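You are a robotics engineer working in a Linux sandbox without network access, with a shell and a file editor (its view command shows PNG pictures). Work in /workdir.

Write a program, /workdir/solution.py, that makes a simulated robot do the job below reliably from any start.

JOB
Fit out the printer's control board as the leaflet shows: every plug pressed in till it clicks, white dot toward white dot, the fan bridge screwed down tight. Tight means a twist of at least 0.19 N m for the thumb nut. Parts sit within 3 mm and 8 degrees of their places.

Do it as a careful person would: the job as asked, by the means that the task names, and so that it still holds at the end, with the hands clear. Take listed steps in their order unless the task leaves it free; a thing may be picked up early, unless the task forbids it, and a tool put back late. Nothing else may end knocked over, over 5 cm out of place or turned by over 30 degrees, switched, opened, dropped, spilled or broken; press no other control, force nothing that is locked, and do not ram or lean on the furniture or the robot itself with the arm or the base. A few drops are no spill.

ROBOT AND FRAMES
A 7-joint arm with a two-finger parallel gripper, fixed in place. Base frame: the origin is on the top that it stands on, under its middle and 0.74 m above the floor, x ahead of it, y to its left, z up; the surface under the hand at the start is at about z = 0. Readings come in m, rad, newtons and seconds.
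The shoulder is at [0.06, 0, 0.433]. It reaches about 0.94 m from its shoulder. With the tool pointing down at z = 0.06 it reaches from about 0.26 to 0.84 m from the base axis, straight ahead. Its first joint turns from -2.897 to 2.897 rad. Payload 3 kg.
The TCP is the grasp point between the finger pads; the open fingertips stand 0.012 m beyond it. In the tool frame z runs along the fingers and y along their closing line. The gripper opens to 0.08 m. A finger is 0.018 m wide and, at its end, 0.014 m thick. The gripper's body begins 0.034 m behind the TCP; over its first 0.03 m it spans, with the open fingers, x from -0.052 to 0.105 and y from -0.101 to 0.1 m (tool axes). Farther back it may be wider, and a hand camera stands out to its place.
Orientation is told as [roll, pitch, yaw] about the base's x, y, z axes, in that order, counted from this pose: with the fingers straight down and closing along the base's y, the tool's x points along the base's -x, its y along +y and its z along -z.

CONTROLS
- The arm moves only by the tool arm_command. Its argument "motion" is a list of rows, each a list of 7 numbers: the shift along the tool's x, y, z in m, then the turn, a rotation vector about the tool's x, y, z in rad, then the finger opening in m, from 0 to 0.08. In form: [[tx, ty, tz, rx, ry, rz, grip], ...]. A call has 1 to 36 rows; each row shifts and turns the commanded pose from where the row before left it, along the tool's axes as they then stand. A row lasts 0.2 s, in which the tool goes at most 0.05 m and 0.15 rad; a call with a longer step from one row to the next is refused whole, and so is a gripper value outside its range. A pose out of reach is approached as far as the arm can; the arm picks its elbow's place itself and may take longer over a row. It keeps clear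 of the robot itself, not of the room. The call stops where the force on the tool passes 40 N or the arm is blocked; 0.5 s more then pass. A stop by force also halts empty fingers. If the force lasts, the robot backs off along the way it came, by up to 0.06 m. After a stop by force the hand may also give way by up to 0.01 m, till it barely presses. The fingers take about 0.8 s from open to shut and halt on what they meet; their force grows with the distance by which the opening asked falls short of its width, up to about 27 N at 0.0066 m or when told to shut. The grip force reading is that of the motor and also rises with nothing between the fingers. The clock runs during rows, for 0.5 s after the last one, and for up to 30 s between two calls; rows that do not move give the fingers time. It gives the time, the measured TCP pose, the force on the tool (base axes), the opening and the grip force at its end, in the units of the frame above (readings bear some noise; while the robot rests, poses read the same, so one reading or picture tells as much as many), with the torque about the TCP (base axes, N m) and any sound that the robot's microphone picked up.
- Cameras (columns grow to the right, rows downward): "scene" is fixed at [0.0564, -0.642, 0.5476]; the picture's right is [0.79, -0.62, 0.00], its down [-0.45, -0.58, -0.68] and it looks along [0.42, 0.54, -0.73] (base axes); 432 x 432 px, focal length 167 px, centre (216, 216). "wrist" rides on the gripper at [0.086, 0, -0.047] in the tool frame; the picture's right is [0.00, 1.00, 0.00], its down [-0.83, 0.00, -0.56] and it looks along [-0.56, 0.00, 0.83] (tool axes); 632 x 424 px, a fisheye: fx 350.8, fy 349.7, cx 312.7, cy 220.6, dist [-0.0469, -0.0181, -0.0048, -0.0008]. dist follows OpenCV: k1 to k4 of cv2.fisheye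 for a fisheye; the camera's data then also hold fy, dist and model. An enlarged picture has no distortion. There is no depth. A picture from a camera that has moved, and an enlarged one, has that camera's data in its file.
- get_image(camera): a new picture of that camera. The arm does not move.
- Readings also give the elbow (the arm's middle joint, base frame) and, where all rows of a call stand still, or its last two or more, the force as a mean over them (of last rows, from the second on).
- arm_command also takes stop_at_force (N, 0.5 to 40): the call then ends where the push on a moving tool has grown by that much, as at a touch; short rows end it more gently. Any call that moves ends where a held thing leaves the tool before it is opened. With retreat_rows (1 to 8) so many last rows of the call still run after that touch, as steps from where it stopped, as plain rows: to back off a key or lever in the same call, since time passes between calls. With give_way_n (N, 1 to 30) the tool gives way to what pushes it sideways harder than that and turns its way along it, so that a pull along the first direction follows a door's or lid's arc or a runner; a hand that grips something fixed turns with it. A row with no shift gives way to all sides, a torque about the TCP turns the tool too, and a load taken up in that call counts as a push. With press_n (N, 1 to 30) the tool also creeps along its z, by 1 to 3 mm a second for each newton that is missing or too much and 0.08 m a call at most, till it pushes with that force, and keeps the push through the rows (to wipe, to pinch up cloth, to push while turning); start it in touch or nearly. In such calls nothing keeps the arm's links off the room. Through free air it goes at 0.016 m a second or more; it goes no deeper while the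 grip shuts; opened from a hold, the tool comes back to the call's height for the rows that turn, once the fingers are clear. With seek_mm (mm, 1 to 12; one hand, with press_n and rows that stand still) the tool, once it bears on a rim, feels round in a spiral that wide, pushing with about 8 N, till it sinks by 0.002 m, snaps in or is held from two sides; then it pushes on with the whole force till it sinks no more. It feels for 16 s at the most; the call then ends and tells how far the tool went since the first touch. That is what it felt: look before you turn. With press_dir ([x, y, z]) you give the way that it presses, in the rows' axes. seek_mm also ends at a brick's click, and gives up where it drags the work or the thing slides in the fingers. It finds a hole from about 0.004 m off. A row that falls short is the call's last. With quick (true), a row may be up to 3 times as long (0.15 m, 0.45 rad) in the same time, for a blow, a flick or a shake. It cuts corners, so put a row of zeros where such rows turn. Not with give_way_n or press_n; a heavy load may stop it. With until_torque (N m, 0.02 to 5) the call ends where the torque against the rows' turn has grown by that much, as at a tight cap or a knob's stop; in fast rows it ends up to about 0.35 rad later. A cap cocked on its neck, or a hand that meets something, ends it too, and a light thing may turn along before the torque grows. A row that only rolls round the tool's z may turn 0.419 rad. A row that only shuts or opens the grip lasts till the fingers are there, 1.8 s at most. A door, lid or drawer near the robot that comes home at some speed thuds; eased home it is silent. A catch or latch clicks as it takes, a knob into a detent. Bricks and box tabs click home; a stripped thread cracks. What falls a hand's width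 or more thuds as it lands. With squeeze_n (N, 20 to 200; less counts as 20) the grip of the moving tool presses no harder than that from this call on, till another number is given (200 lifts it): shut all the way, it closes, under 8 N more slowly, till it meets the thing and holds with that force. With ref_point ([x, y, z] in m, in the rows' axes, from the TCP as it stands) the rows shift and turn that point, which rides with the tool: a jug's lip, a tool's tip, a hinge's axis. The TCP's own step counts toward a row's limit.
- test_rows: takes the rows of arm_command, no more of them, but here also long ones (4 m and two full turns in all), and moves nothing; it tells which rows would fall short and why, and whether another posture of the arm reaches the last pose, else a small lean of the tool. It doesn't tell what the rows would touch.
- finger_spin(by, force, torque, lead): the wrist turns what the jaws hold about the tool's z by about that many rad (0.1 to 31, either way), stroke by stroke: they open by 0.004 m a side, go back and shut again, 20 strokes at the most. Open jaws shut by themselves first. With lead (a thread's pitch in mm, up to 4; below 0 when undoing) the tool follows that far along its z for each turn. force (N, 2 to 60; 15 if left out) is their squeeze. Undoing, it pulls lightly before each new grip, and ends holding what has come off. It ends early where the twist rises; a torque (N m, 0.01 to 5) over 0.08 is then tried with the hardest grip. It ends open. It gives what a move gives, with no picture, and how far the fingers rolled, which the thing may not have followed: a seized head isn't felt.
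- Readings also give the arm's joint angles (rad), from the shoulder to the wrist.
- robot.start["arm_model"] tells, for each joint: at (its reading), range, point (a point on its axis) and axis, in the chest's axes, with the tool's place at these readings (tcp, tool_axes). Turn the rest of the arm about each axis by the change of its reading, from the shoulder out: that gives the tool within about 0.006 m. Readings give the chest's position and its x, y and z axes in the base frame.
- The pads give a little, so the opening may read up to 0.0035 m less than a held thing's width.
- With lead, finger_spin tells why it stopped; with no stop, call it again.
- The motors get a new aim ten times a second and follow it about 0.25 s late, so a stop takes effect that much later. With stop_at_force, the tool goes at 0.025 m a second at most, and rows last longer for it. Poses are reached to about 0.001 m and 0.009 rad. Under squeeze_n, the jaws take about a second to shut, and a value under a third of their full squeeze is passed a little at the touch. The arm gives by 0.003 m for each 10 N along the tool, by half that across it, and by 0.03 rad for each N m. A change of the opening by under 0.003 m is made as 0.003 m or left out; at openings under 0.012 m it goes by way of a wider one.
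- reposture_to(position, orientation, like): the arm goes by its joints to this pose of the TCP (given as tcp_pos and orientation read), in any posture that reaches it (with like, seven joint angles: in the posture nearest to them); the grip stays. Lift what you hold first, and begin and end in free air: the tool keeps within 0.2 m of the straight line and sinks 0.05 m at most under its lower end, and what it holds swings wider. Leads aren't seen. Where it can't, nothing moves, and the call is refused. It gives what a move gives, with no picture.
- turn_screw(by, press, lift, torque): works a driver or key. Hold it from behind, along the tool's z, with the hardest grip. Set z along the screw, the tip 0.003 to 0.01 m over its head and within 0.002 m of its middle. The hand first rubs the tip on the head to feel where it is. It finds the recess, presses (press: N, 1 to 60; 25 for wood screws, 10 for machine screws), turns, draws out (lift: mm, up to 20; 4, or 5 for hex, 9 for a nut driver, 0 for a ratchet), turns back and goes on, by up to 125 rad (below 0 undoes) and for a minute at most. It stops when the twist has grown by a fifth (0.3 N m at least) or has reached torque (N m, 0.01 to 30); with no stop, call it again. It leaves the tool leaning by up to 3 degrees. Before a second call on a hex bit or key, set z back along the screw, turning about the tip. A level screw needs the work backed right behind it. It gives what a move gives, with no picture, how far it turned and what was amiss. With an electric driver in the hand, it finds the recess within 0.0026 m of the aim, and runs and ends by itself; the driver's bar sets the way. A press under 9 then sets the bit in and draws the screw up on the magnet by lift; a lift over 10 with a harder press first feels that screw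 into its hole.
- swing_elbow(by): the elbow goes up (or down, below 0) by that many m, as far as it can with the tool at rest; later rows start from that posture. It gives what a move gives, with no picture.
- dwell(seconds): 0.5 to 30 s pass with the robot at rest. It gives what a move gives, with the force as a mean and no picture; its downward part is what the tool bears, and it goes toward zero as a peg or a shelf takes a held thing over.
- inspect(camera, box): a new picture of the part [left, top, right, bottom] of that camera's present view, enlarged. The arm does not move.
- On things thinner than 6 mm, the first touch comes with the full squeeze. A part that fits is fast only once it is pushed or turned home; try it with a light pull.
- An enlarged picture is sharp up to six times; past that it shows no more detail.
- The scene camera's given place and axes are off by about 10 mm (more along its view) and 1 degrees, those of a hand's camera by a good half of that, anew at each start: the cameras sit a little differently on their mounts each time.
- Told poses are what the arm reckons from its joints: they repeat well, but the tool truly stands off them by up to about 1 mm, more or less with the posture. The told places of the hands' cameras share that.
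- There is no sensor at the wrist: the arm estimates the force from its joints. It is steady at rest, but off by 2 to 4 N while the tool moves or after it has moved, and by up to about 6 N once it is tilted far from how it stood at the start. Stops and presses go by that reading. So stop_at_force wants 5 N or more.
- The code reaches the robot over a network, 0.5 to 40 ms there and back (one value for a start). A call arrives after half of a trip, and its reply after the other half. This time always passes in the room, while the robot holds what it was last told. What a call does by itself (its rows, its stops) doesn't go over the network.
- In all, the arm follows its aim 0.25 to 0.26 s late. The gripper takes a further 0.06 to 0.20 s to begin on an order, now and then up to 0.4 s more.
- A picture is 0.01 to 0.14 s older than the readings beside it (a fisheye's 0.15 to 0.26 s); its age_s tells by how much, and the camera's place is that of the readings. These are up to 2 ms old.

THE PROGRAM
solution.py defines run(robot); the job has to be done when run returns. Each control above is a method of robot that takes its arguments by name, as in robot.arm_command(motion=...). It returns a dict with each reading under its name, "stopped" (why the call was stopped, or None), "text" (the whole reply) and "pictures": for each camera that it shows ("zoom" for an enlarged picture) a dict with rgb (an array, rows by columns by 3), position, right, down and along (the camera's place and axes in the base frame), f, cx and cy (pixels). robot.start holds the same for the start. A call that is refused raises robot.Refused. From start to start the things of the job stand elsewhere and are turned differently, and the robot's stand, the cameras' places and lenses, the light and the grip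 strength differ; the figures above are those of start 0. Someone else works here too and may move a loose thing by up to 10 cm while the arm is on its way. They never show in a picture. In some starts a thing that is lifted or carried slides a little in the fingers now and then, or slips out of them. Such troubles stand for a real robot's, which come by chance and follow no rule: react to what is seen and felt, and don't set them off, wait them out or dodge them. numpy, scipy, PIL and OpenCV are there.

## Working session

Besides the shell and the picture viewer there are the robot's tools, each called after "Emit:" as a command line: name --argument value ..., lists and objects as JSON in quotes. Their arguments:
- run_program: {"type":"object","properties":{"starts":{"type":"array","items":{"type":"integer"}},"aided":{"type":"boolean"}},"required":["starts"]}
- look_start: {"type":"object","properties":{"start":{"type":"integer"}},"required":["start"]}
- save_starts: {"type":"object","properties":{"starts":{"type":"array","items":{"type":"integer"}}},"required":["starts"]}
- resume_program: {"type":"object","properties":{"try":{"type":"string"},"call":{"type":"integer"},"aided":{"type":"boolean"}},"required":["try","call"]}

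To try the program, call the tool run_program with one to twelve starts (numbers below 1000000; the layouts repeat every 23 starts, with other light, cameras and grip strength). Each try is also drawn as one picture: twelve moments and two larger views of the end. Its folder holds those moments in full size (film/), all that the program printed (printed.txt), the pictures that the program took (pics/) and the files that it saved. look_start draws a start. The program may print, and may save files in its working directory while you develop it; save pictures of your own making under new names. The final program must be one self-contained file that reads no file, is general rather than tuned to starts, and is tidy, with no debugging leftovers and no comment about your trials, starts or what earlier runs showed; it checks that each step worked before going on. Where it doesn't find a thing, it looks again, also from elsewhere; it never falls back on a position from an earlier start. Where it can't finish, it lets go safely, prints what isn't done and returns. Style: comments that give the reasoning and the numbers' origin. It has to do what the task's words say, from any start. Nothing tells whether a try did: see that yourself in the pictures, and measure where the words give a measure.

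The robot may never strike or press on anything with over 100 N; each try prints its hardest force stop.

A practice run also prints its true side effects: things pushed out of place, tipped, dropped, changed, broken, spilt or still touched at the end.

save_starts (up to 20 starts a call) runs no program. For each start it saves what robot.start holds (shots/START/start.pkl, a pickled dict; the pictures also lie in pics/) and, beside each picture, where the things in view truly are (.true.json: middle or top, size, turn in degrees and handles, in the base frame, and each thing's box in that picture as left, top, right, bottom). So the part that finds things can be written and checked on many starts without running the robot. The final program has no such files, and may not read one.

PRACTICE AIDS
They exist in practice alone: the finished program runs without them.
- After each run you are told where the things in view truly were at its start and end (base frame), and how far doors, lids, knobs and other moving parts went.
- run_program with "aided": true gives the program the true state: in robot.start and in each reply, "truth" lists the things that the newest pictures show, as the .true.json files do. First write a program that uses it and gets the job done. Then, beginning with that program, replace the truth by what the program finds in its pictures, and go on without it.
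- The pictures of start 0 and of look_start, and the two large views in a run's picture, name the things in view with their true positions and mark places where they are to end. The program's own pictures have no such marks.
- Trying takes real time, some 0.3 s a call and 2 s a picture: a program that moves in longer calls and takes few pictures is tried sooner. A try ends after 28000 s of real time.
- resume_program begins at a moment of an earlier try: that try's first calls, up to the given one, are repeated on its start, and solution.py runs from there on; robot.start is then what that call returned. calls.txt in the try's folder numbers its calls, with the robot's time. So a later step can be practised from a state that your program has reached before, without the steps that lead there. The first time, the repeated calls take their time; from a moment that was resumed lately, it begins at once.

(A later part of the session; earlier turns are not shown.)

```bash
cd /workdir; cat src/p1_geom.py src/p2_kin.py src/p3_coll.py src/p4_things.py
```

```text
import contextlib
import copy
import functools
import itertools
import math

import cv2
import numpy as np
from scipy.optimize import least_squares
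from scipy.spatial import ConvexHull

# ----------------------------------------------------------------------------------------------
# Geometry. Lengths are in mm and poses are 4x4 matrices; metres appear only in robot calls.
# ----------------------------------------------------------------------------------------------

X, Y, Z = np.eye(3)
norm = np.linalg.norm


def unit(v):
    return v / (norm(v, axis=-1, keepdims=True) + 1e-12)


def turn(vector):
    """Rotation matrix of a rotation vector."""
    return cv2.Rodrigues(np.array(vector, float))[0]


def turn_vector(R):
    """Rotation vector of a rotation matrix (OpenCV rounds very small turns to none)."""
    if np.trace(R) > 3 - 1e-6:
        return np.array([R[2, 1] - R[1, 2], R[0, 2] - R[2, 0], R[1, 0] - R[0, 1]]) / 2
    return cv2.Rodrigues(np.array(R, float))[0].ravel()


def about(axis, degrees):
    return turn(np.asarray(axis) * math.radians(degrees))


def pose(R=np.eye(3), p=(0, 0, 0)):
    T = np.eye(4)
    T[:3, :3], T[:3, 3] = R, p
    return T


def inverse(T):
    return pose(T[:3, :3].T, -T[:3, :3].T @ T[:3, 3])


def apply(T, points):
    return np.asarray(points, float) @ T[:3, :3].T + T[:3, 3]


def shifted(T, by):
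    return pose(T[:3, :3], T[:3, 3] + by)


def nudged(T, step):
    """T shifted by step[:3] and turned about its own origin by step[3:], in the base's axes."""
    return pose(turn(step[3:]) @ T[:3, :3], T[:3, 3] + step[:3])


def step_between(A, B):
    """The step that nudges A to B."""
    return np.r_[B[:3, 3] - A[:3, 3], turn_vector(B[:3, :3] @ A[:3, :3].T)]


def apart(A, B):
    """Distance (mm) and angle (degrees) between two poses."""
    step = step_between(A, B)
    return norm(step[:3]), math.degrees(norm(step[3:]))


def heading(v):
    return math.degrees(math.atan2(v[1], v[0]))


def level(T, z=0.0):
    """T set upright at the height z."""
    return pose(swing(T[:3, 2], Z) @ T[:3, :3], (*T[:2, 3], z))


def angle_between(a, b):
    return math.degrees(math.acos(np.clip(unit(a) @ unit(b), -1, 1)))


def swing(a, b):
    """The smallest rotation that takes direction a to direction b."""
    axis = np.cross(a, b)
    if norm(axis) < 1e-9:
        axis = np.cross(a, np.eye(3)[np.argmin(abs(a))])
    return about(unit(axis), angle_between(a, b))


def outline(w, d, x=0.0, y=0.0, corner=0.0, key=0.0):
    """A w by d rectangle round (x, y); its corners cut by `corner`, the +x +y one by `key`."""
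    points = []
    for sx, sy in ((1, 1), (-1, 1), (-1, -1), (1, -1)):
        cut = key if key and sx == sy == 1 else corner
        points.append((x + sx * (w / 2 - cut), y + sy * d / 2))
        if cut:
            points.append((x + sx * w / 2, y + sy * (d / 2 - cut)))
    return np.array(points)


def circle(r, x=0.0, y=0.0, sides=24):
    a = np.arange(sides) * 2 * math.pi / sides
    return np.c_[x + r * np.cos(a), y + r * np.sin(a)]


def rounded(w, d, r):
    """A w by d rectangle with corners of radius r."""
    quarter = circle(r, w / 2 - r, d / 2 - r, 16)[:5]
    return np.vstack([quarter * signs for signs in itertools.product((-1, 1), repeat=2)])


def stack(*layers):
    """Corners of the convex solid spanned by (outline, height) layers."""
    return np.vstack([np.c_[xy, np.full(len(xy), z)] for xy, z in layers])


def prism(xy, z0, z1):
    return stack((xy, z0), (xy, z1))


def block(w, d, z0, z1, x=0.0, y=0.0, bevel=0.0):
    """A box, with all its edges bevelled if asked."""
    if not bevel:
        return prism(outline(w, d, x, y), z0, z1)
    end, side = outline(w - 2 * bevel, d - 2 * bevel, x, y), outline(w, d, x, y, bevel)
    return stack((end, z0), (side, z0 + bevel), (side, z1 - bevel), (end, z1))


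class Shape:
    """A thing made of (colour, corners) convex solids, with sample points along their edges.

    `fillers` are solids that hide and colour like the rest, but whose edges aren't looked for.
    """

    def __init__(self, solids, spacing=1.2, fillers=()):
        edged, solids = sum(len(corners) for _, corners in solids), [*solids, *fillers]
        self.colours = [colour for colour, _ in solids]
        self.corners = np.vstack([corners for _, corners in solids])
        self.spans, self.first_face, planes, samples = [], [], [], []
        first = 0
        for _, corners in solids:
            hull = ConvexHull(corners)
            self.spans.append(slice(first, first + len(corners)))
            self.first_face.append(len(planes))
            planes += list(np.unique(hull.equations.round(5), axis=0))
            for i, triangle in enumerate(hull.simplices):
                for k, j in enumerate(hull.neighbors[i]):
                    a, b = np.delete(triangle, k)
                    na, nb = hull.equations[i, :3], hull.equations[j, :3]
                    length = norm(corners[a] - corners[b])
                    if j > i and na @ nb < 0.9999 and length > 0.45 and first < edged:
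                        n = max(1, round(length / spacing))
                        samples += [(first + a, first + b, (m + 0.5) / n, *na, *nb) for m in range(n)]
            first += len(corners)
        samples = np.array(samples)
        self.planes = np.array(planes, np.float32)
        self.ends, self.share = samples[:, :2].astype(int), samples[:, 2:3]
        a, b = self.corners[self.ends[:, 0]], self.corners[self.ends[:, 1]]
        self.points, self.tangents = a + self.share * (b - a), unit(b - a)
        self.side_a, self.side_b = samples[:, 3:6], samples[:, 6:9]
        # Facets that meet at under 25 degrees stand for a round face: only its contour shows.
        self.sharp = (self.side_a * self.side_b).sum(1) < math.cos(math.radians(25))
        self.low, self.high = self.corners.min(0), self.corners.max(0)
        self.middle = (self.low + self.high) / 2

    def crossings(self, origins, directions):
        """Distances at which each ray enters and leaves each solid."""
        height = origins.astype(np.float32) @ self.planes[:, :3].T + self.planes[:, 3]
        rate = directions.astype(np.float32) @ self.planes[:, :3].T + np.float32(1e-9)
        t = -height / rate
        enter = np.maximum.reduceat(np.where(rate < 0, t, -np.inf), self.first_face, axis=1)
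        leave = np.minimum.reduceat(np.where(rate > 0, t, np.inf), self.first_face, axis=1)
        return enter, leave

    def hides(self, points, eye):
        enter, leave = self.crossings(points, unit(eye - points))
        return (np.minimum(leave, norm(eye - points, axis=1)[:, None]) - np.maximum(enter, 0) > 0.05).any(1)

    def first_hit(self, origins, directions):
        """Index of the solid that each ray meets first, or -1."""
        enter, leave = self.crossings(origins, directions)
        enter[leave <= enter] = np.inf
        return np.where(np.isfinite(enter).any(1), enter.argmin(1), -1)

    def facing_edges(self, eye):
        sight = eye - self.points
        a, b = (sight * self.side_a).sum(1) > 0, (sight * self.side_b).sum(1) > 0
        return np.flatnonzero(np.where(self.sharp, a | b, a ^ b))
# ----------------------------------------------------------------------------------------------
# The arm's kinematics
# ----------------------------------------------------------------------------------------------

# Link vectors of robot.start["arm_model"] with all joints turned back to zero. There the joint
# axes are z, y, z, y, z, y, z and the tool's axes are the base's.
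SHOULDER = np.array([60.0, 0, 433])
UPPER_ARM = np.array([82.5, 0, 316])
FOREARM = np.array([-82.5, 0, 384])
WRIST_TO_TCP = np.array([-88.0, 0, 207])
JOINT_LOW = np.array([-2.862, -1.728, -2.862, 0.105, -2.862, -0.576, -3.648])
JOINT_HIGH = np.array([2.862, 1.728, 2.862, 3.037, 2.862, 3.124, 2.077])
FINGERS_DOWN = np.diag([-1.0, 1, -1])


def _spin(angles, i, j):
    R = np.zeros(np.shape(angles) + (3, 3))
    R[..., 3 - i - j, 3 - i - j] = 1
    R[..., i, i] = R[..., j, j] = np.cos(angles)
    R[..., j, i] = np.sin(angles)
    R[..., i, j] = -R[..., j, i]
    return R


def spin_y(angles):
    return _spin(angles, 2, 0)


def spin_z(angles):
    return _spin(angles, 0, 1)


def forward(q):
    """Tool pose, elbow and wrist for joint angles q."""
    R = spin_z(q[0]) @ spin_y(q[1]) @ spin_z(q[2])
    elbow = SHOULDER + R @ UPPER_ARM
    R = R @ spin_y(q[3])
    wrist = elbow + R @ FOREARM
    R = R @ spin_z(q[4]) @ spin_y(q[5])
    return pose(R @ spin_z(q[6]), wrist + R @ WRIST_TO_TCP), elbow, wrist


_ROLLS = np.arange(JOINT_LOW[6] + 0.03, JOINT_HIGH[6] - 0.02, 0.04)
_UNROLL = spin_z(-_ROLLS)


def postures(T):
    """All joint postures that reach the tool pose T, in closed form for each last-joint angle."""
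    R6 = T[:3, :3] @ _UNROLL
    v6 = (T[:3, 3] - SHOULDER) @ R6 - WRIST_TO_TCP      # shoulder to wrist, in link 6's axes
    upper, fore = norm(UPPER_ARM), norm(FOREARM)
    bend = ((v6 ** 2).sum(1) - upper ** 2 - fore ** 2) / (2 * upper * fore)
    stretched = math.asin(UPPER_ARM[0] / upper) - math.asin(FOREARM[0] / fore)
    q4 = stretched + np.arccos(np.clip(bend, -1, 1))
    v4 = UPPER_ARM @ spin_y(q4) + FOREARM               # the same line in the forearm's axes
    ratio = v4[:, 2] / np.hypot(v6[:, 0], v6[:, 2])
    i = np.repeat(np.flatnonzero((abs(bend) < 1) & (abs(ratio) < 1)), 2)
    if not len(i):
        return np.zeros((0, 7))
    R6, v6, q4, v4 = R6[i], v6[i], q4[i], v4[i]
    q6 = np.resize([1, -1], len(i)) * np.arccos(ratio[i]) - np.arctan2(v6[:, 0], v6[:, 2])
    v5 = np.einsum("nij,nj->ni", spin_y(q6), v6)
    q5 = np.arctan2(0, v4[:, 0]) - np.arctan2(v5[:, 1], v5[:, 0])
    R3 = R6 @ spin_y(-q6) @ spin_z(-q5) @ spin_y(-q4)
    q = np.c_[np.arctan2(R3[:, 1, 2], R3[:, 0, 2]), np.arccos(np.clip(R3[:, 2, 2], -1, 1)),
              np.arctan2(R3[:, 2, 1], -R3[:, 2, 0]), q4, q5, q6, _ROLLS[i]]
    q = np.vstack([q, q * [1, -1, 1, 1, 1, 1, 1] + [math.pi, 0, math.pi, 0, 0, 0, 0]])
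    q[:, :6] = (q[:, :6] + math.pi) % (2 * math.pi) - math.pi
    return q[((q > JOINT_LOW + 0.02) & (q < JOINT_HIGH - 0.02)).all(1)]


def strain(q):
    """How awkward a posture is: joints near their stops, the arm stretched, the elbow swung out."""
    room = np.minimum(q - JOINT_LOW, JOINT_HIGH - q)
    return (3 * (np.maximum(1 - room / 0.35, 0) ** 2).sum(-1)
            + 3 * np.maximum((1.0 - q[..., 3]) / 0.5, 0) ** 2
            + 0.5 * q[..., 2] ** 2 + 0.15 * q[..., 4] ** 2)
# ----------------------------------------------------------------------------------------------
# Clearance between the robot and the room. A box is a row: centre, axes (by columns), half
# sizes, and a padding all round.
# ----------------------------------------------------------------------------------------------

def box(low, high, padding=0.0, T=np.eye(4)):
    low, high = np.array(low, float), np.array(high, float)
    return np.r_[apply(T, (low + high) / 2), T[:3, :3].ravel(), abs(high - low) / 2, padding]


def placed(boxes, T):
    out = boxes.copy()
    out[:, :3] = apply(T, boxes[:, :3])
    out[:, 3:12] = (T[:3, :3] @ boxes[:, 3:12].reshape(-1, 3, 3)).reshape(-1, 9)
    return out


def lowest(boxes, up):
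    """How low the boxes reach, along the direction `up`."""
    reach = (abs(up @ boxes[:, 3:12].reshape(-1, 3, 3)) * boxes[:, 12:15]).sum(1) + boxes[:, 15]
    return (boxes[:, :3] @ up - reach).min()


def gap(first, second, enough=25.0):
    """The smallest gap between two sets of boxes, by separating axes; at most `enough`."""
    A, B = first[:, 3:12].reshape(-1, 3, 3), second[:, 3:12].reshape(-1, 3, 3)
    A2, B2 = A * first[:, None, 12:15], B * second[:, None, 12:15]
    rough = (abs(first[:, None, :3] - second[:, :3]) - abs(A2).sum(2)[:, None] - abs(B2).sum(2)).max(2)
    padding = first[:, None, 15] + second[:, 15]
    i, j = np.nonzero(rough - padding < enough)
    if not len(i):
        return enough
    a, b = A[i].transpose(0, 2, 1), B[j].transpose(0, 2, 1)
    between = first[i, :3] - second[j, :3]
    crossed = np.cross(a[:, :, None], b[:, None]).reshape(-1, 9, 3) + 1e-6 * a[:, :1]
    axes = unit(np.concatenate([a, b, crossed, between[:, None] + 1e-6], 1))
    gaps = abs(axes @ between[..., None])[..., 0] - abs(axes @ np.concatenate([A2[i], B2[j]], 2)).sum(2)
    return min(enough, (gaps.max(1) - padding[i, j]).min())


# The hand in the tool frame, measured in enlarged side views of it.
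TIP, FINGER_HALF = 12.3, 9.3
OUTRIGGERS = np.array([box((-12, -13, -12), (12, 13, 12), 2, pose(about(Y, -34.3), (92, 0, -66))),   # camera
                       box((-52, -17, -83), (-26, 17, -45), 2)])                # block opposite to it
HAND = np.array([
    box((-21, -102, -52), (21, 102, -34), 2), box((-26, -103, -75), (26, 103, -52), 2),
    box((-32, -104, -126), (32, 104, -75), 2), *OUTRIGGERS,
    box((26, -7, -100), (85, 7, -68), 2),                                       # the camera's bracket
    box((-25, -85, -150), (25, 85, -120), 20), box((0, 0, -245), (0, 0, -170), 54)])

# The table; the arm's own trunk; the plate that it stands on, which overhangs the table; its mast.
TABLE = np.array([box((-2000, -2000, -100), (2000, 2000, 0))])
TRUNK = np.array([box((-20, 0, 100), (60, 0, 170), 75), box((60, 0, 100), (60, 0, 440), 75)])
STAND = np.array([*TRUNK, box((-300, -130, 72), (147, 222, 103), 4), box((-300, -95, 0), (100, 185, 72)),
                  box((-165, 168, 100), (-165, 168, 2000), 55)])


def fingers(opening, closed=None):
    """The fingers at this opening, or all that they sweep in closing from there to `closed`."""
    inner, outer = (opening if closed is None else closed) / 2, opening / 2
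    steps = ((FINGER_HALF, 14.5, -8, TIP), (10.5, 21, -18, -8), (10.5, 27, -34, -18))
    return np.array([[0, side * (inner + outer + thick) / 2, (z0 + z1) / 2, *np.eye(3).ravel(),
                      half, (outer + thick - inner) / 2, (z1 - z0) / 2, 0]
                     for half, thick, z0, z1 in steps for side in (-1, 1)])


def forearm(q):
    """The tool pose for joint angles q, and boxes round the forearm and the wrist's cross joint."""
    T, elbow, wrist = forward(q)
    across = unit(np.cross(T[:3, 2], T[:3, 3] - wrist))
    along = unit(elbow - wrist - across * ((elbow - wrist) @ across))
    frame = pose(np.c_[np.cross(across, along), across, along], wrist)
    return T, np.array([box((0, -70, 0), (0, 70, 130), 58, frame), box((0, 0, 130), (0, 0, 390), 85, frame)])
# ----------------------------------------------------------------------------------------------
# The things of the job. All sizes were measured by fitting these models to enlarged pictures.
# A part's frame: the middle of its underside, z up as it is fitted, its white dot toward +y.
# ----------------------------------------------------------------------------------------------

class Kind:
    """A kind of part.

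    `blocks` are (w, d, z0, z1, y, axes): its bulk, and the axes along which fingers may close on
    each piece. `turns` are the turns about z that leave it the same. `lean` is how far from
    upright it may be let go on the table and still settle upright, about half its tipping angle.
    `mark` is the pose of its white dot. `cube` tells that its body looks much the same from all sides.
    """

    def __init__(self, name, main, solids, blocks, turns=(0,), lean=0, mark=None, fillers=(), spacing=1.0, cube=False):
        self.name, self.main, self.blocks, self.turns, self.lean = name, main, blocks, turns, lean
        self.mark = mark
        self.shape = Shape(solids + ([] if mark is None else [dot(mark)]), spacing, fillers)
        self.boxes = np.array([box((-w / 2, y - d / 2, z0), (w / 2, y + d / 2, z1)) for w, d, z0, z1, y, _ in blocks])
        self.height = self.shape.high[2]
        self.radius = norm(self.shape.high - self.shape.low) / 2
        self.round = len(turns) > 2
        # Other poses, in its own frame, that only small things tell from the true one.
        centre = np.mean(blocks[-1][2:4]) * Z
        tips = [np.eye(3), about(Y, 180)] + [about(axis, a) for axis in (X, Y) for a in (-90, 90) if cube]
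        spins = [about(Z, a) for a in range(0, 360, 90 if cube else 180) if a not in turns[1:]]
        self.lookalikes = [pose(A @ B, centre - A @ B @ centre) for A in tips for B in spins][1:]


def keyed_foot(w, d, height, key):
    side = outline(w, d, key=key)
    return stack((outline(w - 1.6, d - 1.6, key=key - 0.5), 0), (side, 0.8), (side, height))


def dot(T):
    return "white", apply(T, prism(circle(1.5, sides=12), 0, 0.1))


def driver(name, colour):
    return Kind(name, colour,
                [("black", keyed_foot(12.4, 19, 8, 3)), ("purple", block(16.5, 25, 8, 9.6, bevel=0.3)),
                 (colour, block(13.2, 13.7, 9.6, 11.7, 0, -1)),
                 *[(colour, block(1.4, 13.6, 11.7, 22.9, x, -1)) for x in (-5.75, 5.75)]],
                [(12.4, 19, 0, 8, 0, ""), (16.5, 25, 8, 9.6, 0, "xy"), (13.2, 13.7, 9.6, 22.9, -1, "xy")],
                lean=13, mark=pose(p=(5.4, 9.6, 9.6)), fillers=[(colour, block(11.5, 13.4, 11.7, 22.8, 0, -1))])


def fuse(name, colour):
    blades = [stack((outline(0.3, 3.5, 0, y), 0), (outline(1.2, 5.2, 0, y), 0.7), (outline(1.2, 5.2, 0, y), 6.7))
              for y in (-4.6, 4.6)]
    return Kind(name, colour, [(colour, block(5.3, 19, 6.7, 19, bevel=0.7)), *[("white", b) for b in blades]],
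                [(1.2, 14.4, 0, 6.7, 0, ""), (5.3, 19, 6.7, 19, 0, "xy")], turns=(0, 180))


ANY_TURN = tuple(range(0, 360, 15))
BLUE, GOLD = driver("blue driver", "blue"), driver("gold driver", "yellow")
RED, YELLOW = fuse("red fuse", "red"), fuse("yellow fuse", "yellow")
GREEN = Kind("green plug", "green",
             [("green", keyed_foot(12, 9, 7.9, 2.5)), ("green", block(15, 15, 7.9, 21.8, bevel=0.8)),
              *[("black", block(4.6, 0.1, 10.8, 16.9, x, -7.55)) for x in (-3.6, 3.6)]],
             [(12, 9, 0, 7.9, 0, ""), (15, 15, 7.9, 21.8, 0, "xy")], lean=10, mark=pose(p=(5, 5, 21.8)), cube=True)
RELAY = Kind("relay", "orange",
             [("black", keyed_foot(12, 16, 5.9, 3)), ("orange", block(17, 22, 5.9, 23.8, bevel=0.8))],
             [(12, 16, 0, 5.9, 0, ""), (17, 22, 5.9, 23.8, 0, "xy")], lean=10, mark=pose(p=(5.5, 8, 23.8)), cube=True)
RADIO = Kind("wireless module", "blue",
             [("black", keyed_foot(6, 19, 7.9, 2)), ("blue", block(1.6, 24, 7.9, 39.9)),
              ("white", block(2.6, 21.2, 10.2, 29.4, -2.0, bevel=0.5)), ("black", block(2.6, 20.2, 10.4, 29.4, 2.0)),
              *[("yellow", block(0.1, 1.2, 32, 38, -0.85, y)) for y in np.arange(-8.6, 4, 3)]],
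             [(6, 19, 0, 7.9, 0, ""), (1.6, 24, 7.9, 39.9, 0, "y"), (6.7, 21.2, 10.2, 29.4, 0, "x")],
             mark=pose(about(Y, -90), (-0.8, 9, 36)))
STICK = Kind("firmware stick", "teal",
             [("white", block(4.4, 12.1, 0, 12.4)),
              ("teal", stack((rounded(8.3, 18, 3), 12.4), (rounded(8.3, 18, 3), 40.4), (rounded(5.3, 15, 1.5), 42)))],
             [(4.4, 12.1, 0, 12.4, 0, ""), (8.3, 18, 12.4, 42, 0, "xy")], turns=(0, 180))
SPACER = Kind("spacer", "white",
              [("white", stack((circle(7.4), 0), (circle(8), 0.6), (circle(8), 33.4), (circle(7.4), 34))),
               ("any", prism(circle(3.3), -0.03, 34.03))], [(16, 16, 0, 34, 0, "y")], ANY_TURN, lean=12)
NUT = Kind("thumb nut", "yellow",
           [("yellow", prism(circle(12.4), 5, 14)), ("any", prism(circle(3.35), -0.03, 14.03))],
           [(14, 14, 0, 5, 0, ""), (24.6, 24.6, 5, 14, 0, "y")], ANY_TURN, lean=20,
           fillers=[("yellow", prism(circle(7), 0, 5))])
BRIDGE = Kind("fan bridge", "orange",
              [("orange", block(220, 44, 0, 4)), *[("any", prism(circle(3.45, x, 0, 12), -0.03, 4.03)) for x in (-96, 96)],
               *[("black", prism(rounded(40, 40, 3) + [x, 0], 4, 14)) for x in (-46, 0, 46)],
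               *[("white", prism(circle(8.2, x, 0, 16), 14, 14.03)) for x in (-46, 0, 46)]],
              [(220, 44, 0, 4, 0, "y"), (132, 40, 4, 14, 0, "y")], turns=(0, 180), lean=20, spacing=2)
KINDS = (BLUE, GOLD, GREEN, RED, YELLOW, RELAY, RADIO, STICK, SPACER, BRIDGE, NUT)

# The board's frame: the middle of the circuit board's top, x along it, y toward the leaflet.
BOARD_TOP = 9.8
POSTS = ((-96, 35), (96, 35))
POST_TOP = 45.4
SEAT = 1.4          # the sockets' floor
SOCKETS = [  # plug, x, y, opening w and d, height; in the leaflet's order (its steps 2 to 7)
    *[(BLUE, x, 35, 13.05, 19.6, 7.4) for x in (-64, -32, 0, 32)], (GOLD, 64, 35, 13.05, 19.6, 7.4),
    *[(GREEN, x, -40, 12.6, 9.6, 7.4) for x in (-92, -66, -40)],
    (RED, -12, -40, 1.8, 15, 6.3), (YELLOW, 10, -40, 1.8, 15, 6.3), (RELAY, 38, -40, 12.6, 16.6, 5.4),
    (RADIO, 68, -40, 6.6, 19.6, 7.4), (STICK, 94, -40, 5, 12.5, 10.5)]
BRIDGE_SEAT = SEAT + SPACER.height

# The leaflet's steps: a part, its place on the board, and how deep it goes in or on. A nut's
# place is on the tip of its thread.
STEPS = [*[(kind, (x, y, SEAT), h - SEAT) for kind, x, y, _, _, h in SOCKETS],
         *[(SPACER, (x, y, SEAT), POST_TOP - SEAT) for x, y in POSTS],
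         (BRIDGE, (0, 35, BRIDGE_SEAT), POST_TOP - BRIDGE_SEAT),
         *[(NUT, (x, y, POST_TOP - 0.5), 0.5) for x, y in POSTS]]


def board_model():
    solids = [("pcb", block(220, 140, -1.6, 0))]
    boxes = [box((-110, -70, -6), (110, 70, 0)), box((-129, -87, -10), (129, 87, -5.7)),
             box((-105, -8, 0), (-83, 2, 8)), box((-71, 61, 0), (71, 68, 6))]
    for kind, x, y, w, d, h in SOCKETS:
        wall = 1.5 if kind is STICK else 2
        profile = ((wall, 0), (wall, h), (1, h), (0, h - 1), (0, 0))    # with the 1 mm lead-in
        solids += [("any", stack(*[(outline(w + 2 * out, d + 2 * out, x, y)[[k - 1, k]], z) for out, z in profile]))
                   for k in range(4)]
        boxes.append(box((x - w / 2 - wall, y - d / 2 - wall, 0), (x + w / 2 + wall, y + d / 2 + wall, h)))
        if len(kind.turns) == 1:
            solids.append(dot(pose(p=(x + w / 2 + 2.7, y + d / 2 + 6.2, -0.05))))
    solids += [("any", block(12.7, 6.3, 0, 6, x, 64.5)) for x in range(-64, 65, 32)]
    solids += [("any", prism(circle(4, x, -3, 16), 0, 7.8)) for x in (-100, -88)]
    for x, y in POSTS:
        thread, tip = circle(3.05, x, y, 16), circle(2.2, x, y, 16)
        solids += [("any", prism(circle(2.8, x, y, 16), 0, 35.4)),
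                   ("any", stack((thread, 35.4), (thread, 45.1), (tip, POST_TOP)))]
        boxes.append(box((x - 3, y - 3, 0), (x + 3, y + 3, POST_TOP)))
    return Shape(solids, 1.6, [("any", block(258, 174, -9.8, -5.8))]), np.array(boxes)


BOARD, BOARD_BOXES = board_model()
WALL = np.array([box((-2000, 390, 0), (2000, 900, 2000))])      # behind the leaflet, with its cable trunk
PCB, PLATE = Shape([("pcb", block(220, 140, -1.6, 0))], 50), Shape([("white", block(258, 174, -9.8, -5.8))], 50)
TERMINALS = Shape([("green", block(w + 5, d + 5, 0, h, x, y)) for kind, x, y, w, d, h in SOCKETS if kind is GREEN], 50)


def holder_model(pockets):
    """A 6 mm tray with pockets (x, y, w, d) whose walls stand 4.5 mm high."""
    solids = [("white", block(w, d, 6, 10.5, x, y)) for x, y, w, d in pockets]
    solids.append(("white", prism(rounded(188, 128, 8), 0, 6)))
    return Shape(solids, 2.5), np.array([box(corners.min(0), corners.max(0)) for _, corners in solids])


DRIVER_HOLDER = holder_model([(x, y, 17.6, 24.2) for x in (-60, 0, 60) for y in (-35, 35)])
PLUG_HOLDER = holder_model([*[(x, 35, 17.2, 14.2) for x in (-69, -22, 25)], (70, 35, 11.2, 24.2),
                            (-69.5, -35, 6.2, 19.4), (-24, -35, 6.2, 19.4), (46, -35, 9.5, 17.2)])

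# The leaflet is a card folded like a roof; its frame is the middle of its front foot.
LEAFLET_HALF, LEAFLET_RIDGE, LEAFLET_BACK = 209, np.array([0, 147, 265]), 190
LEAFLET = Shape([("white", np.array([side * LEAFLET_HALF * X + corner for side in (-1, 1)
                                     for corner in (0 * Y, LEAFLET_RIDGE, LEAFLET_BACK * Y)]))], 6)
LEAFLET_BOXES = np.array([
    box((-LEAFLET_HALF, 0, 0), (LEAFLET_HALF, 0, norm(LEAFLET_RIDGE - foot)), 6, pose(swing(Z, LEAFLET_RIDGE - foot), foot))
    for foot in np.outer(np.linspace(0, LEAFLET_BACK, 4), Y)])


@functools.lru_cache
def finger_shape(opening):
    """The fingers as they hide things from the wrist camera (tool frame)."""
    solids = []
    for side in (-1, 1):
        y = side * (opening / 2 + 7)
        solids += [("any", block(19, 15, -7, 12.8, 0, y)),
                   ("any", stack((outline(21, 10, 0, y + side * 4), -7), (outline(23, 18, 0, y + side * 13), -34)))]
    return Shape(solids, spacing=50)


def pad_shape(opening):
    """The black finger pads, which show wider on the camera's side; a filler covers their grooved faces."""
    return Shape([("black", block(w, d, -4.75, 10.73, x, side * (opening + d) / 2))
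                  for w, d, x in ((17.5, 8.35, -0.05), (0.1, 9.37, 8.75)) for side in (-1, 1)], 0.6,
                 [("any", block(18, 2, -5, 11, 0, side * (opening / 2 + 0.7))) for side in (-1, 1)])
```

```bash
cd /workdir; cat src/p7_arm.py
```

```text
# ----------------------------------------------------------------------------------------------
# Moving the arm and taking pictures
# ----------------------------------------------------------------------------------------------

CAMERA = pose(turn((-0.4682, -0.4686, 1.5196)), (85.8, -0.23, -46.6))    # as told, in the tool frame
CARRY_HEIGHT = 68   # under the hand and its load: the posts, the tallest things on the board, reach 55
TOUCH = 7.0         # N; the force reading is off by up to 4 N in motion
GIVE = 0.33         # mm by which the arm gives for each newton
WIDE = 60           # an opening through which the camera sees what is under the hand
SHARPEST = 6.0      # enlargement beyond which no more detail shows


class Mishap(Exception):
    """A step did not work out; the caller looks at what is there now and plans again."""


class NoWay(Mishap):
    """There is no clear way to a pose."""


class Lost(Mishap):
    """A part can't be found, or can't be got at."""


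class Arm:
    def __init__(self, robot):
        self.robot = robot
        self.reading = robot.start
        self.aim = self.pose                # the commanded pose, from which rows count
        self.grip = min(self.width, 80)     # the commanded opening
        self.load = np.zeros((0, 16))       # boxes of what is held, in the tool frame
        self.mount = np.eye(4)
        self.heard = ""
        self.obstacles = lambda: np.vstack([TABLE, STAND])
        self.wide = View(robot.start["pictures"]["wrist"])

    @property
    def pose(self):
        roll, pitch, yaw = self.reading["orientation"]
        return pose(turn(yaw * Z) @ turn(pitch * Y) @ turn(roll * X) @ FINGERS_DOWN,
                    1000 * np.array(self.reading["tcp_pos"]))

    @property
    def joints(self):
        return np.array(self.reading["joint angles"])

    @property
    def width(self):
        return 1000 * self.reading["width"]

    @property
    def force(self):
        return np.array(self.reading["contact_force"])

    @property
    def clicked(self):
        return "snap" in self.heard

    def call(self, control, **arguments):
        """Run a control that moves; gives why it stopped early, or None."""
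        try:
            self.reading = getattr(self.robot, control)(**arguments)
        except self.robot.Refused as refusal:
            self.aim = self.pose
            raise NoWay(f"the robot refused: {refusal}") from None
        self.heard += str(self.reading.get("heard") or "")
        stopped = self.reading["stopped"]
        if stopped:
            self.aim = self.pose
            if "left the tool" in stopped:
                raise Mishap(stopped)
        return stopped

    def line(self, goal, step=25.0, **options):
        """Move straight to the pose `goal`, `step` mm a row."""
        distance, angle = apart(self.aim, goal)
        n = min(36, max(1, math.ceil(distance / step), math.ceil(angle / 7)))
        shift = (goal[:3, 3] - self.aim[:3, 3]) / n
        spin = turn_vector(self.aim[:3, :3].T @ goal[:3, :3]) / n
        rows = [[*(shift @ self.aim[:3, :3] @ turn(i * spin) / 1000), *spin, self.grip / 1000] for i in range(n)]
        self.aim = goal
        stopped = self.call("arm_command", motion=np.array(rows).tolist(), **options)
        if apart(self.pose, self.aim)[0] > 4 + GIVE * norm(self.force):
            self.aim, stopped = self.pose, "the arm fell short"
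        return stopped

    def shift(self, by, step=25.0, **options):
        return self.line(shifted(self.aim, by), step, **options)

    def feel(self, goal, step=4.0):
        """Move to `goal`, or till something is touched; gives the height left. A stop is tried twice."""
        for _ in range(2):
            if not self.line(goal, step, stop_at_force=TOUCH) or self.pose[2, 3] < goal[2, 3] + 4:
                break
            step = min(step, 2.0)
        return self.pose[2, 3] - goal[2, 3]

    def press(self, force, **options):
        """Press straight down with that force for two seconds."""
        if not self.rest(10, press_n=force, press_dir=(-self.aim[2, :3]).tolist(), **options):
            self.aim = shifted(self.pose, -GIVE * self.force[2] * Z)

    def over(self, tool):
        """The pose straight over `tool` at which the hand and its load pass over all parts."""
        return shifted(tool, max(CARRY_HEIGHT - lowest(placed(self.body(), tool), Z), 12) * Z)

    def rest(self, rows=1, **options):
        return self.call("arm_command", motion=[[0, 0, 0, 0, 0, 0, float(self.grip) / 1000]] * rows, **options)

    def set_grip(self, opening):
        if abs(opening - self.grip) > 0.1:
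            self.grip = opening
            self.rest()

    def open_wide(self, *tools):
        """Open the fingers, so that the camera sees between them, as far as there is room here and at these poses."""
        obstacles = self.obstacles()
        for opening in (WIDE, 48, 36, 24):
            if all(gap(placed(fingers(opening), T), obstacles) > 1 for T in (self.pose, *tools)):
                break
        self.set_grip(opening)

    def body(self):
        """Boxes of all that rides with the tool."""
        return np.vstack([HAND, fingers(max(self.grip, self.width)), self.load])

    def best_posture(self, T, obstacles, near=None, pull=0.25):
        """The easiest posture for T whose forearm is clear, and its cost; or (None, inf)."""
        if gap(placed(OUTRIGGERS, T), TRUNK) < 21:      # the robot won't bring them nearer
            return None, math.inf
        options = postures(T)
        near = self.joints if near is None else near
        costs = strain(options) + pull * norm(options - near, axis=1)
        for i in np.argsort(costs)[:40:8]:
            if gap(forearm(options[i])[1], obstacles, 5) > 0:
                return options[i], costs[i]
        return None, math.inf

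    def _leg_ok(self, a, b, body, obstacles, room):
        """Whether the joint-space line from a to b is clear and stays near the tool's straight line."""
        n = max(3, math.ceil(abs(b - a).max() / 0.05))
        start, end = forward(a)[0][:3, 3], forward(b)[0][:3, 3]
        for share in sorted(np.arange(1, n + 1) / n, key=lambda s: (s * 4) % 1):
            T, links = forearm(a + share * (b - a))
            bulge = norm(T[:3, 3] - start - share * (end - start))
            if bulge > (70 if len(self.load) else 150) or T[2, 3] < min(start[2], end[2]) - (40 if T[2, 3] > 110 else 8):
                return False
            if gap(np.vstack([placed(body, T), links]), obstacles, room) < room:
                return False
        return True

    def _legs(self, a, b, check, depth):
        """Postures that lead from a to b, halving the way and pulling its middle onto the line."""
        if check(a, b):
            return [b]
        if depth == 0:
            return None
        middle = (a + b) / 2
        ends = np.array([forward(q)[0][:3, 3] - SHOULDER for q in (a, b)])
        point = ends.mean(0)
        point[:2] *= max(1, min(norm(ends[:, :2], axis=1).mean(), 330) / norm(point[:2]))   # round the trunk
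        options = postures(pose(forward(middle)[0][:3, :3], point + SHOULDER + 5 * depth * Z))
        if len(options) and abs(options - middle).max(1).min() < 0.8:
            middle = options[norm(options - middle, axis=1).argmin()]
        first = self._legs(a, middle, check, depth - 1)
        second = first and self._legs(middle, b, check, depth - 1)
        return first + second if second else None

    def route(self, start, goal):
        """The lowest clear list of postures from `start` to `goal`, over the top of all parts; or None."""
        body, obstacles = self.body(), self.obstacles()

        def room(q):
            T, links = forearm(q)
            return gap(np.vstack([placed(body, T), links]), obstacles)

        def raised(q, height):
            T = forward(q)[0]
            out = (T[:3, 3] - SHOULDER) * [1, 1, 0]
            rise = max(0, height - lowest(placed(body, T), Z))
            inward = np.clip(norm(out) - np.clip(norm(out), 350, 650), -rise, rise) * min(1, height / 200)
            options = postures(shifted(T, rise * Z - inward * unit(out)))
            return options[norm(options - q, axis=1).argmin()] if rise > 4 and len(options) else q

        if room(goal) < -3:         # more than the boxes' padding
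            return None
        for height, depth in ((CARRY_HEIGHT, 3), (110, 2), (170, 3), (260, 3), (380, 3)):
            stops, path = [start, raised(start, height), raised(goal, height), goal], []
            for a, b in zip(stops, stops[1:]):
                if a is not b:
                    least = min(room(a), room(b))
                    least = min(8, 0.6 * least, least) - 1
                    legs = self._legs(a, b, lambda p, q: self._leg_ok(p, q, body, obstacles, least), depth)
                    if legs is None:
                        break
                    path += legs
            else:
                return path
        return None

    def travel(self, goal, posture=None):
        """Go to the pose `goal` through free air."""
        if posture is None:
            posture = self.best_posture(goal, self.obstacles())[0]
        path = posture is not None and self.route(self.joints, posture)
        if not path:
            raise NoWay("no clear way to the next pose")
        self.follow(path, goal)

    def follow(self, path, goal):
        """Go through these postures to `goal`. Long turns go in legs, and a load in short ones, which are slower."""
        stops = [self.joints]
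        for q in path:
            length = apart(forward(stops[-1])[0], forward(q)[0])[0] if len(self.load) else 0
            n = 1 + int(max(length / 75, abs(q - stops[-1]).max() / 1.4))
            stops += list(np.linspace(stops[-1], q, n + 1)[1:])
        for q in stops[1:]:
            self.reposture(q, goal if q is stops[-1] else forward(q)[0])

    def reposture(self, q, T, halvings=2):
        """Go by the joints to the posture q, which has the tool at T; where that is refused, by halves or by rows."""
        R, self.aim = T[:3, :3] @ FINGERS_DOWN, T
        angles = [math.atan2(R[2, 1], R[2, 2]), -math.asin(np.clip(R[2, 0], -1, 1)), math.atan2(R[1, 0], R[0, 0])]
        try:
            stopped = self.call("reposture_to", position=(T[:3, 3] / 1000).tolist(), orientation=angles, like=q.tolist())
        except NoWay:
            if halvings:
                middle = (self.joints + q) / 2
                self.reposture(middle, forward(middle)[0], halvings - 1)
                return self.reposture(q, T, halvings - 1)
            stopped = self.line(T, 15, stop_at_force=2 * TOUCH)
        if stopped:
            raise Mishap(stopped)

    def sight(self, tool=None):
        """The wrist camera at this tool pose, as a view that is good for its geometry only."""
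        view = copy.copy(self.wide)
        view.told = (self.pose if tool is None else tool) @ CAMERA
        view.remount(self.mount)
        return view

    def picture(self, points=None):
        """The wrist camera's whole picture, or an enlarged one that takes in these points."""
        if points is None:
            picture = self.robot.get_image(camera="wrist")["pictures"]["wrist"]
        else:
            pixels, size = self.sight().project(points), self.wide.size
            middle = np.clip((pixels.min(0) + pixels.max(0)) / 2, 20, size - 20)
            half = max(np.ptp(pixels, axis=0).max() / 2, 0.42 * size[0] / SHARPEST)
            window = np.r_[np.maximum(middle - half, 0), np.minimum(middle + half, size)].round().astype(int)
            picture = self.robot.inspect(camera="wrist", box=window.tolist())["pictures"]["zoom"]
        view = View(picture, self.mount, self.wide.gains)
        view.truth = self.robot.truth  # DEBUG
        view.screens = [(finger_shape(round(self.width)), self.pose)]
        return view
```

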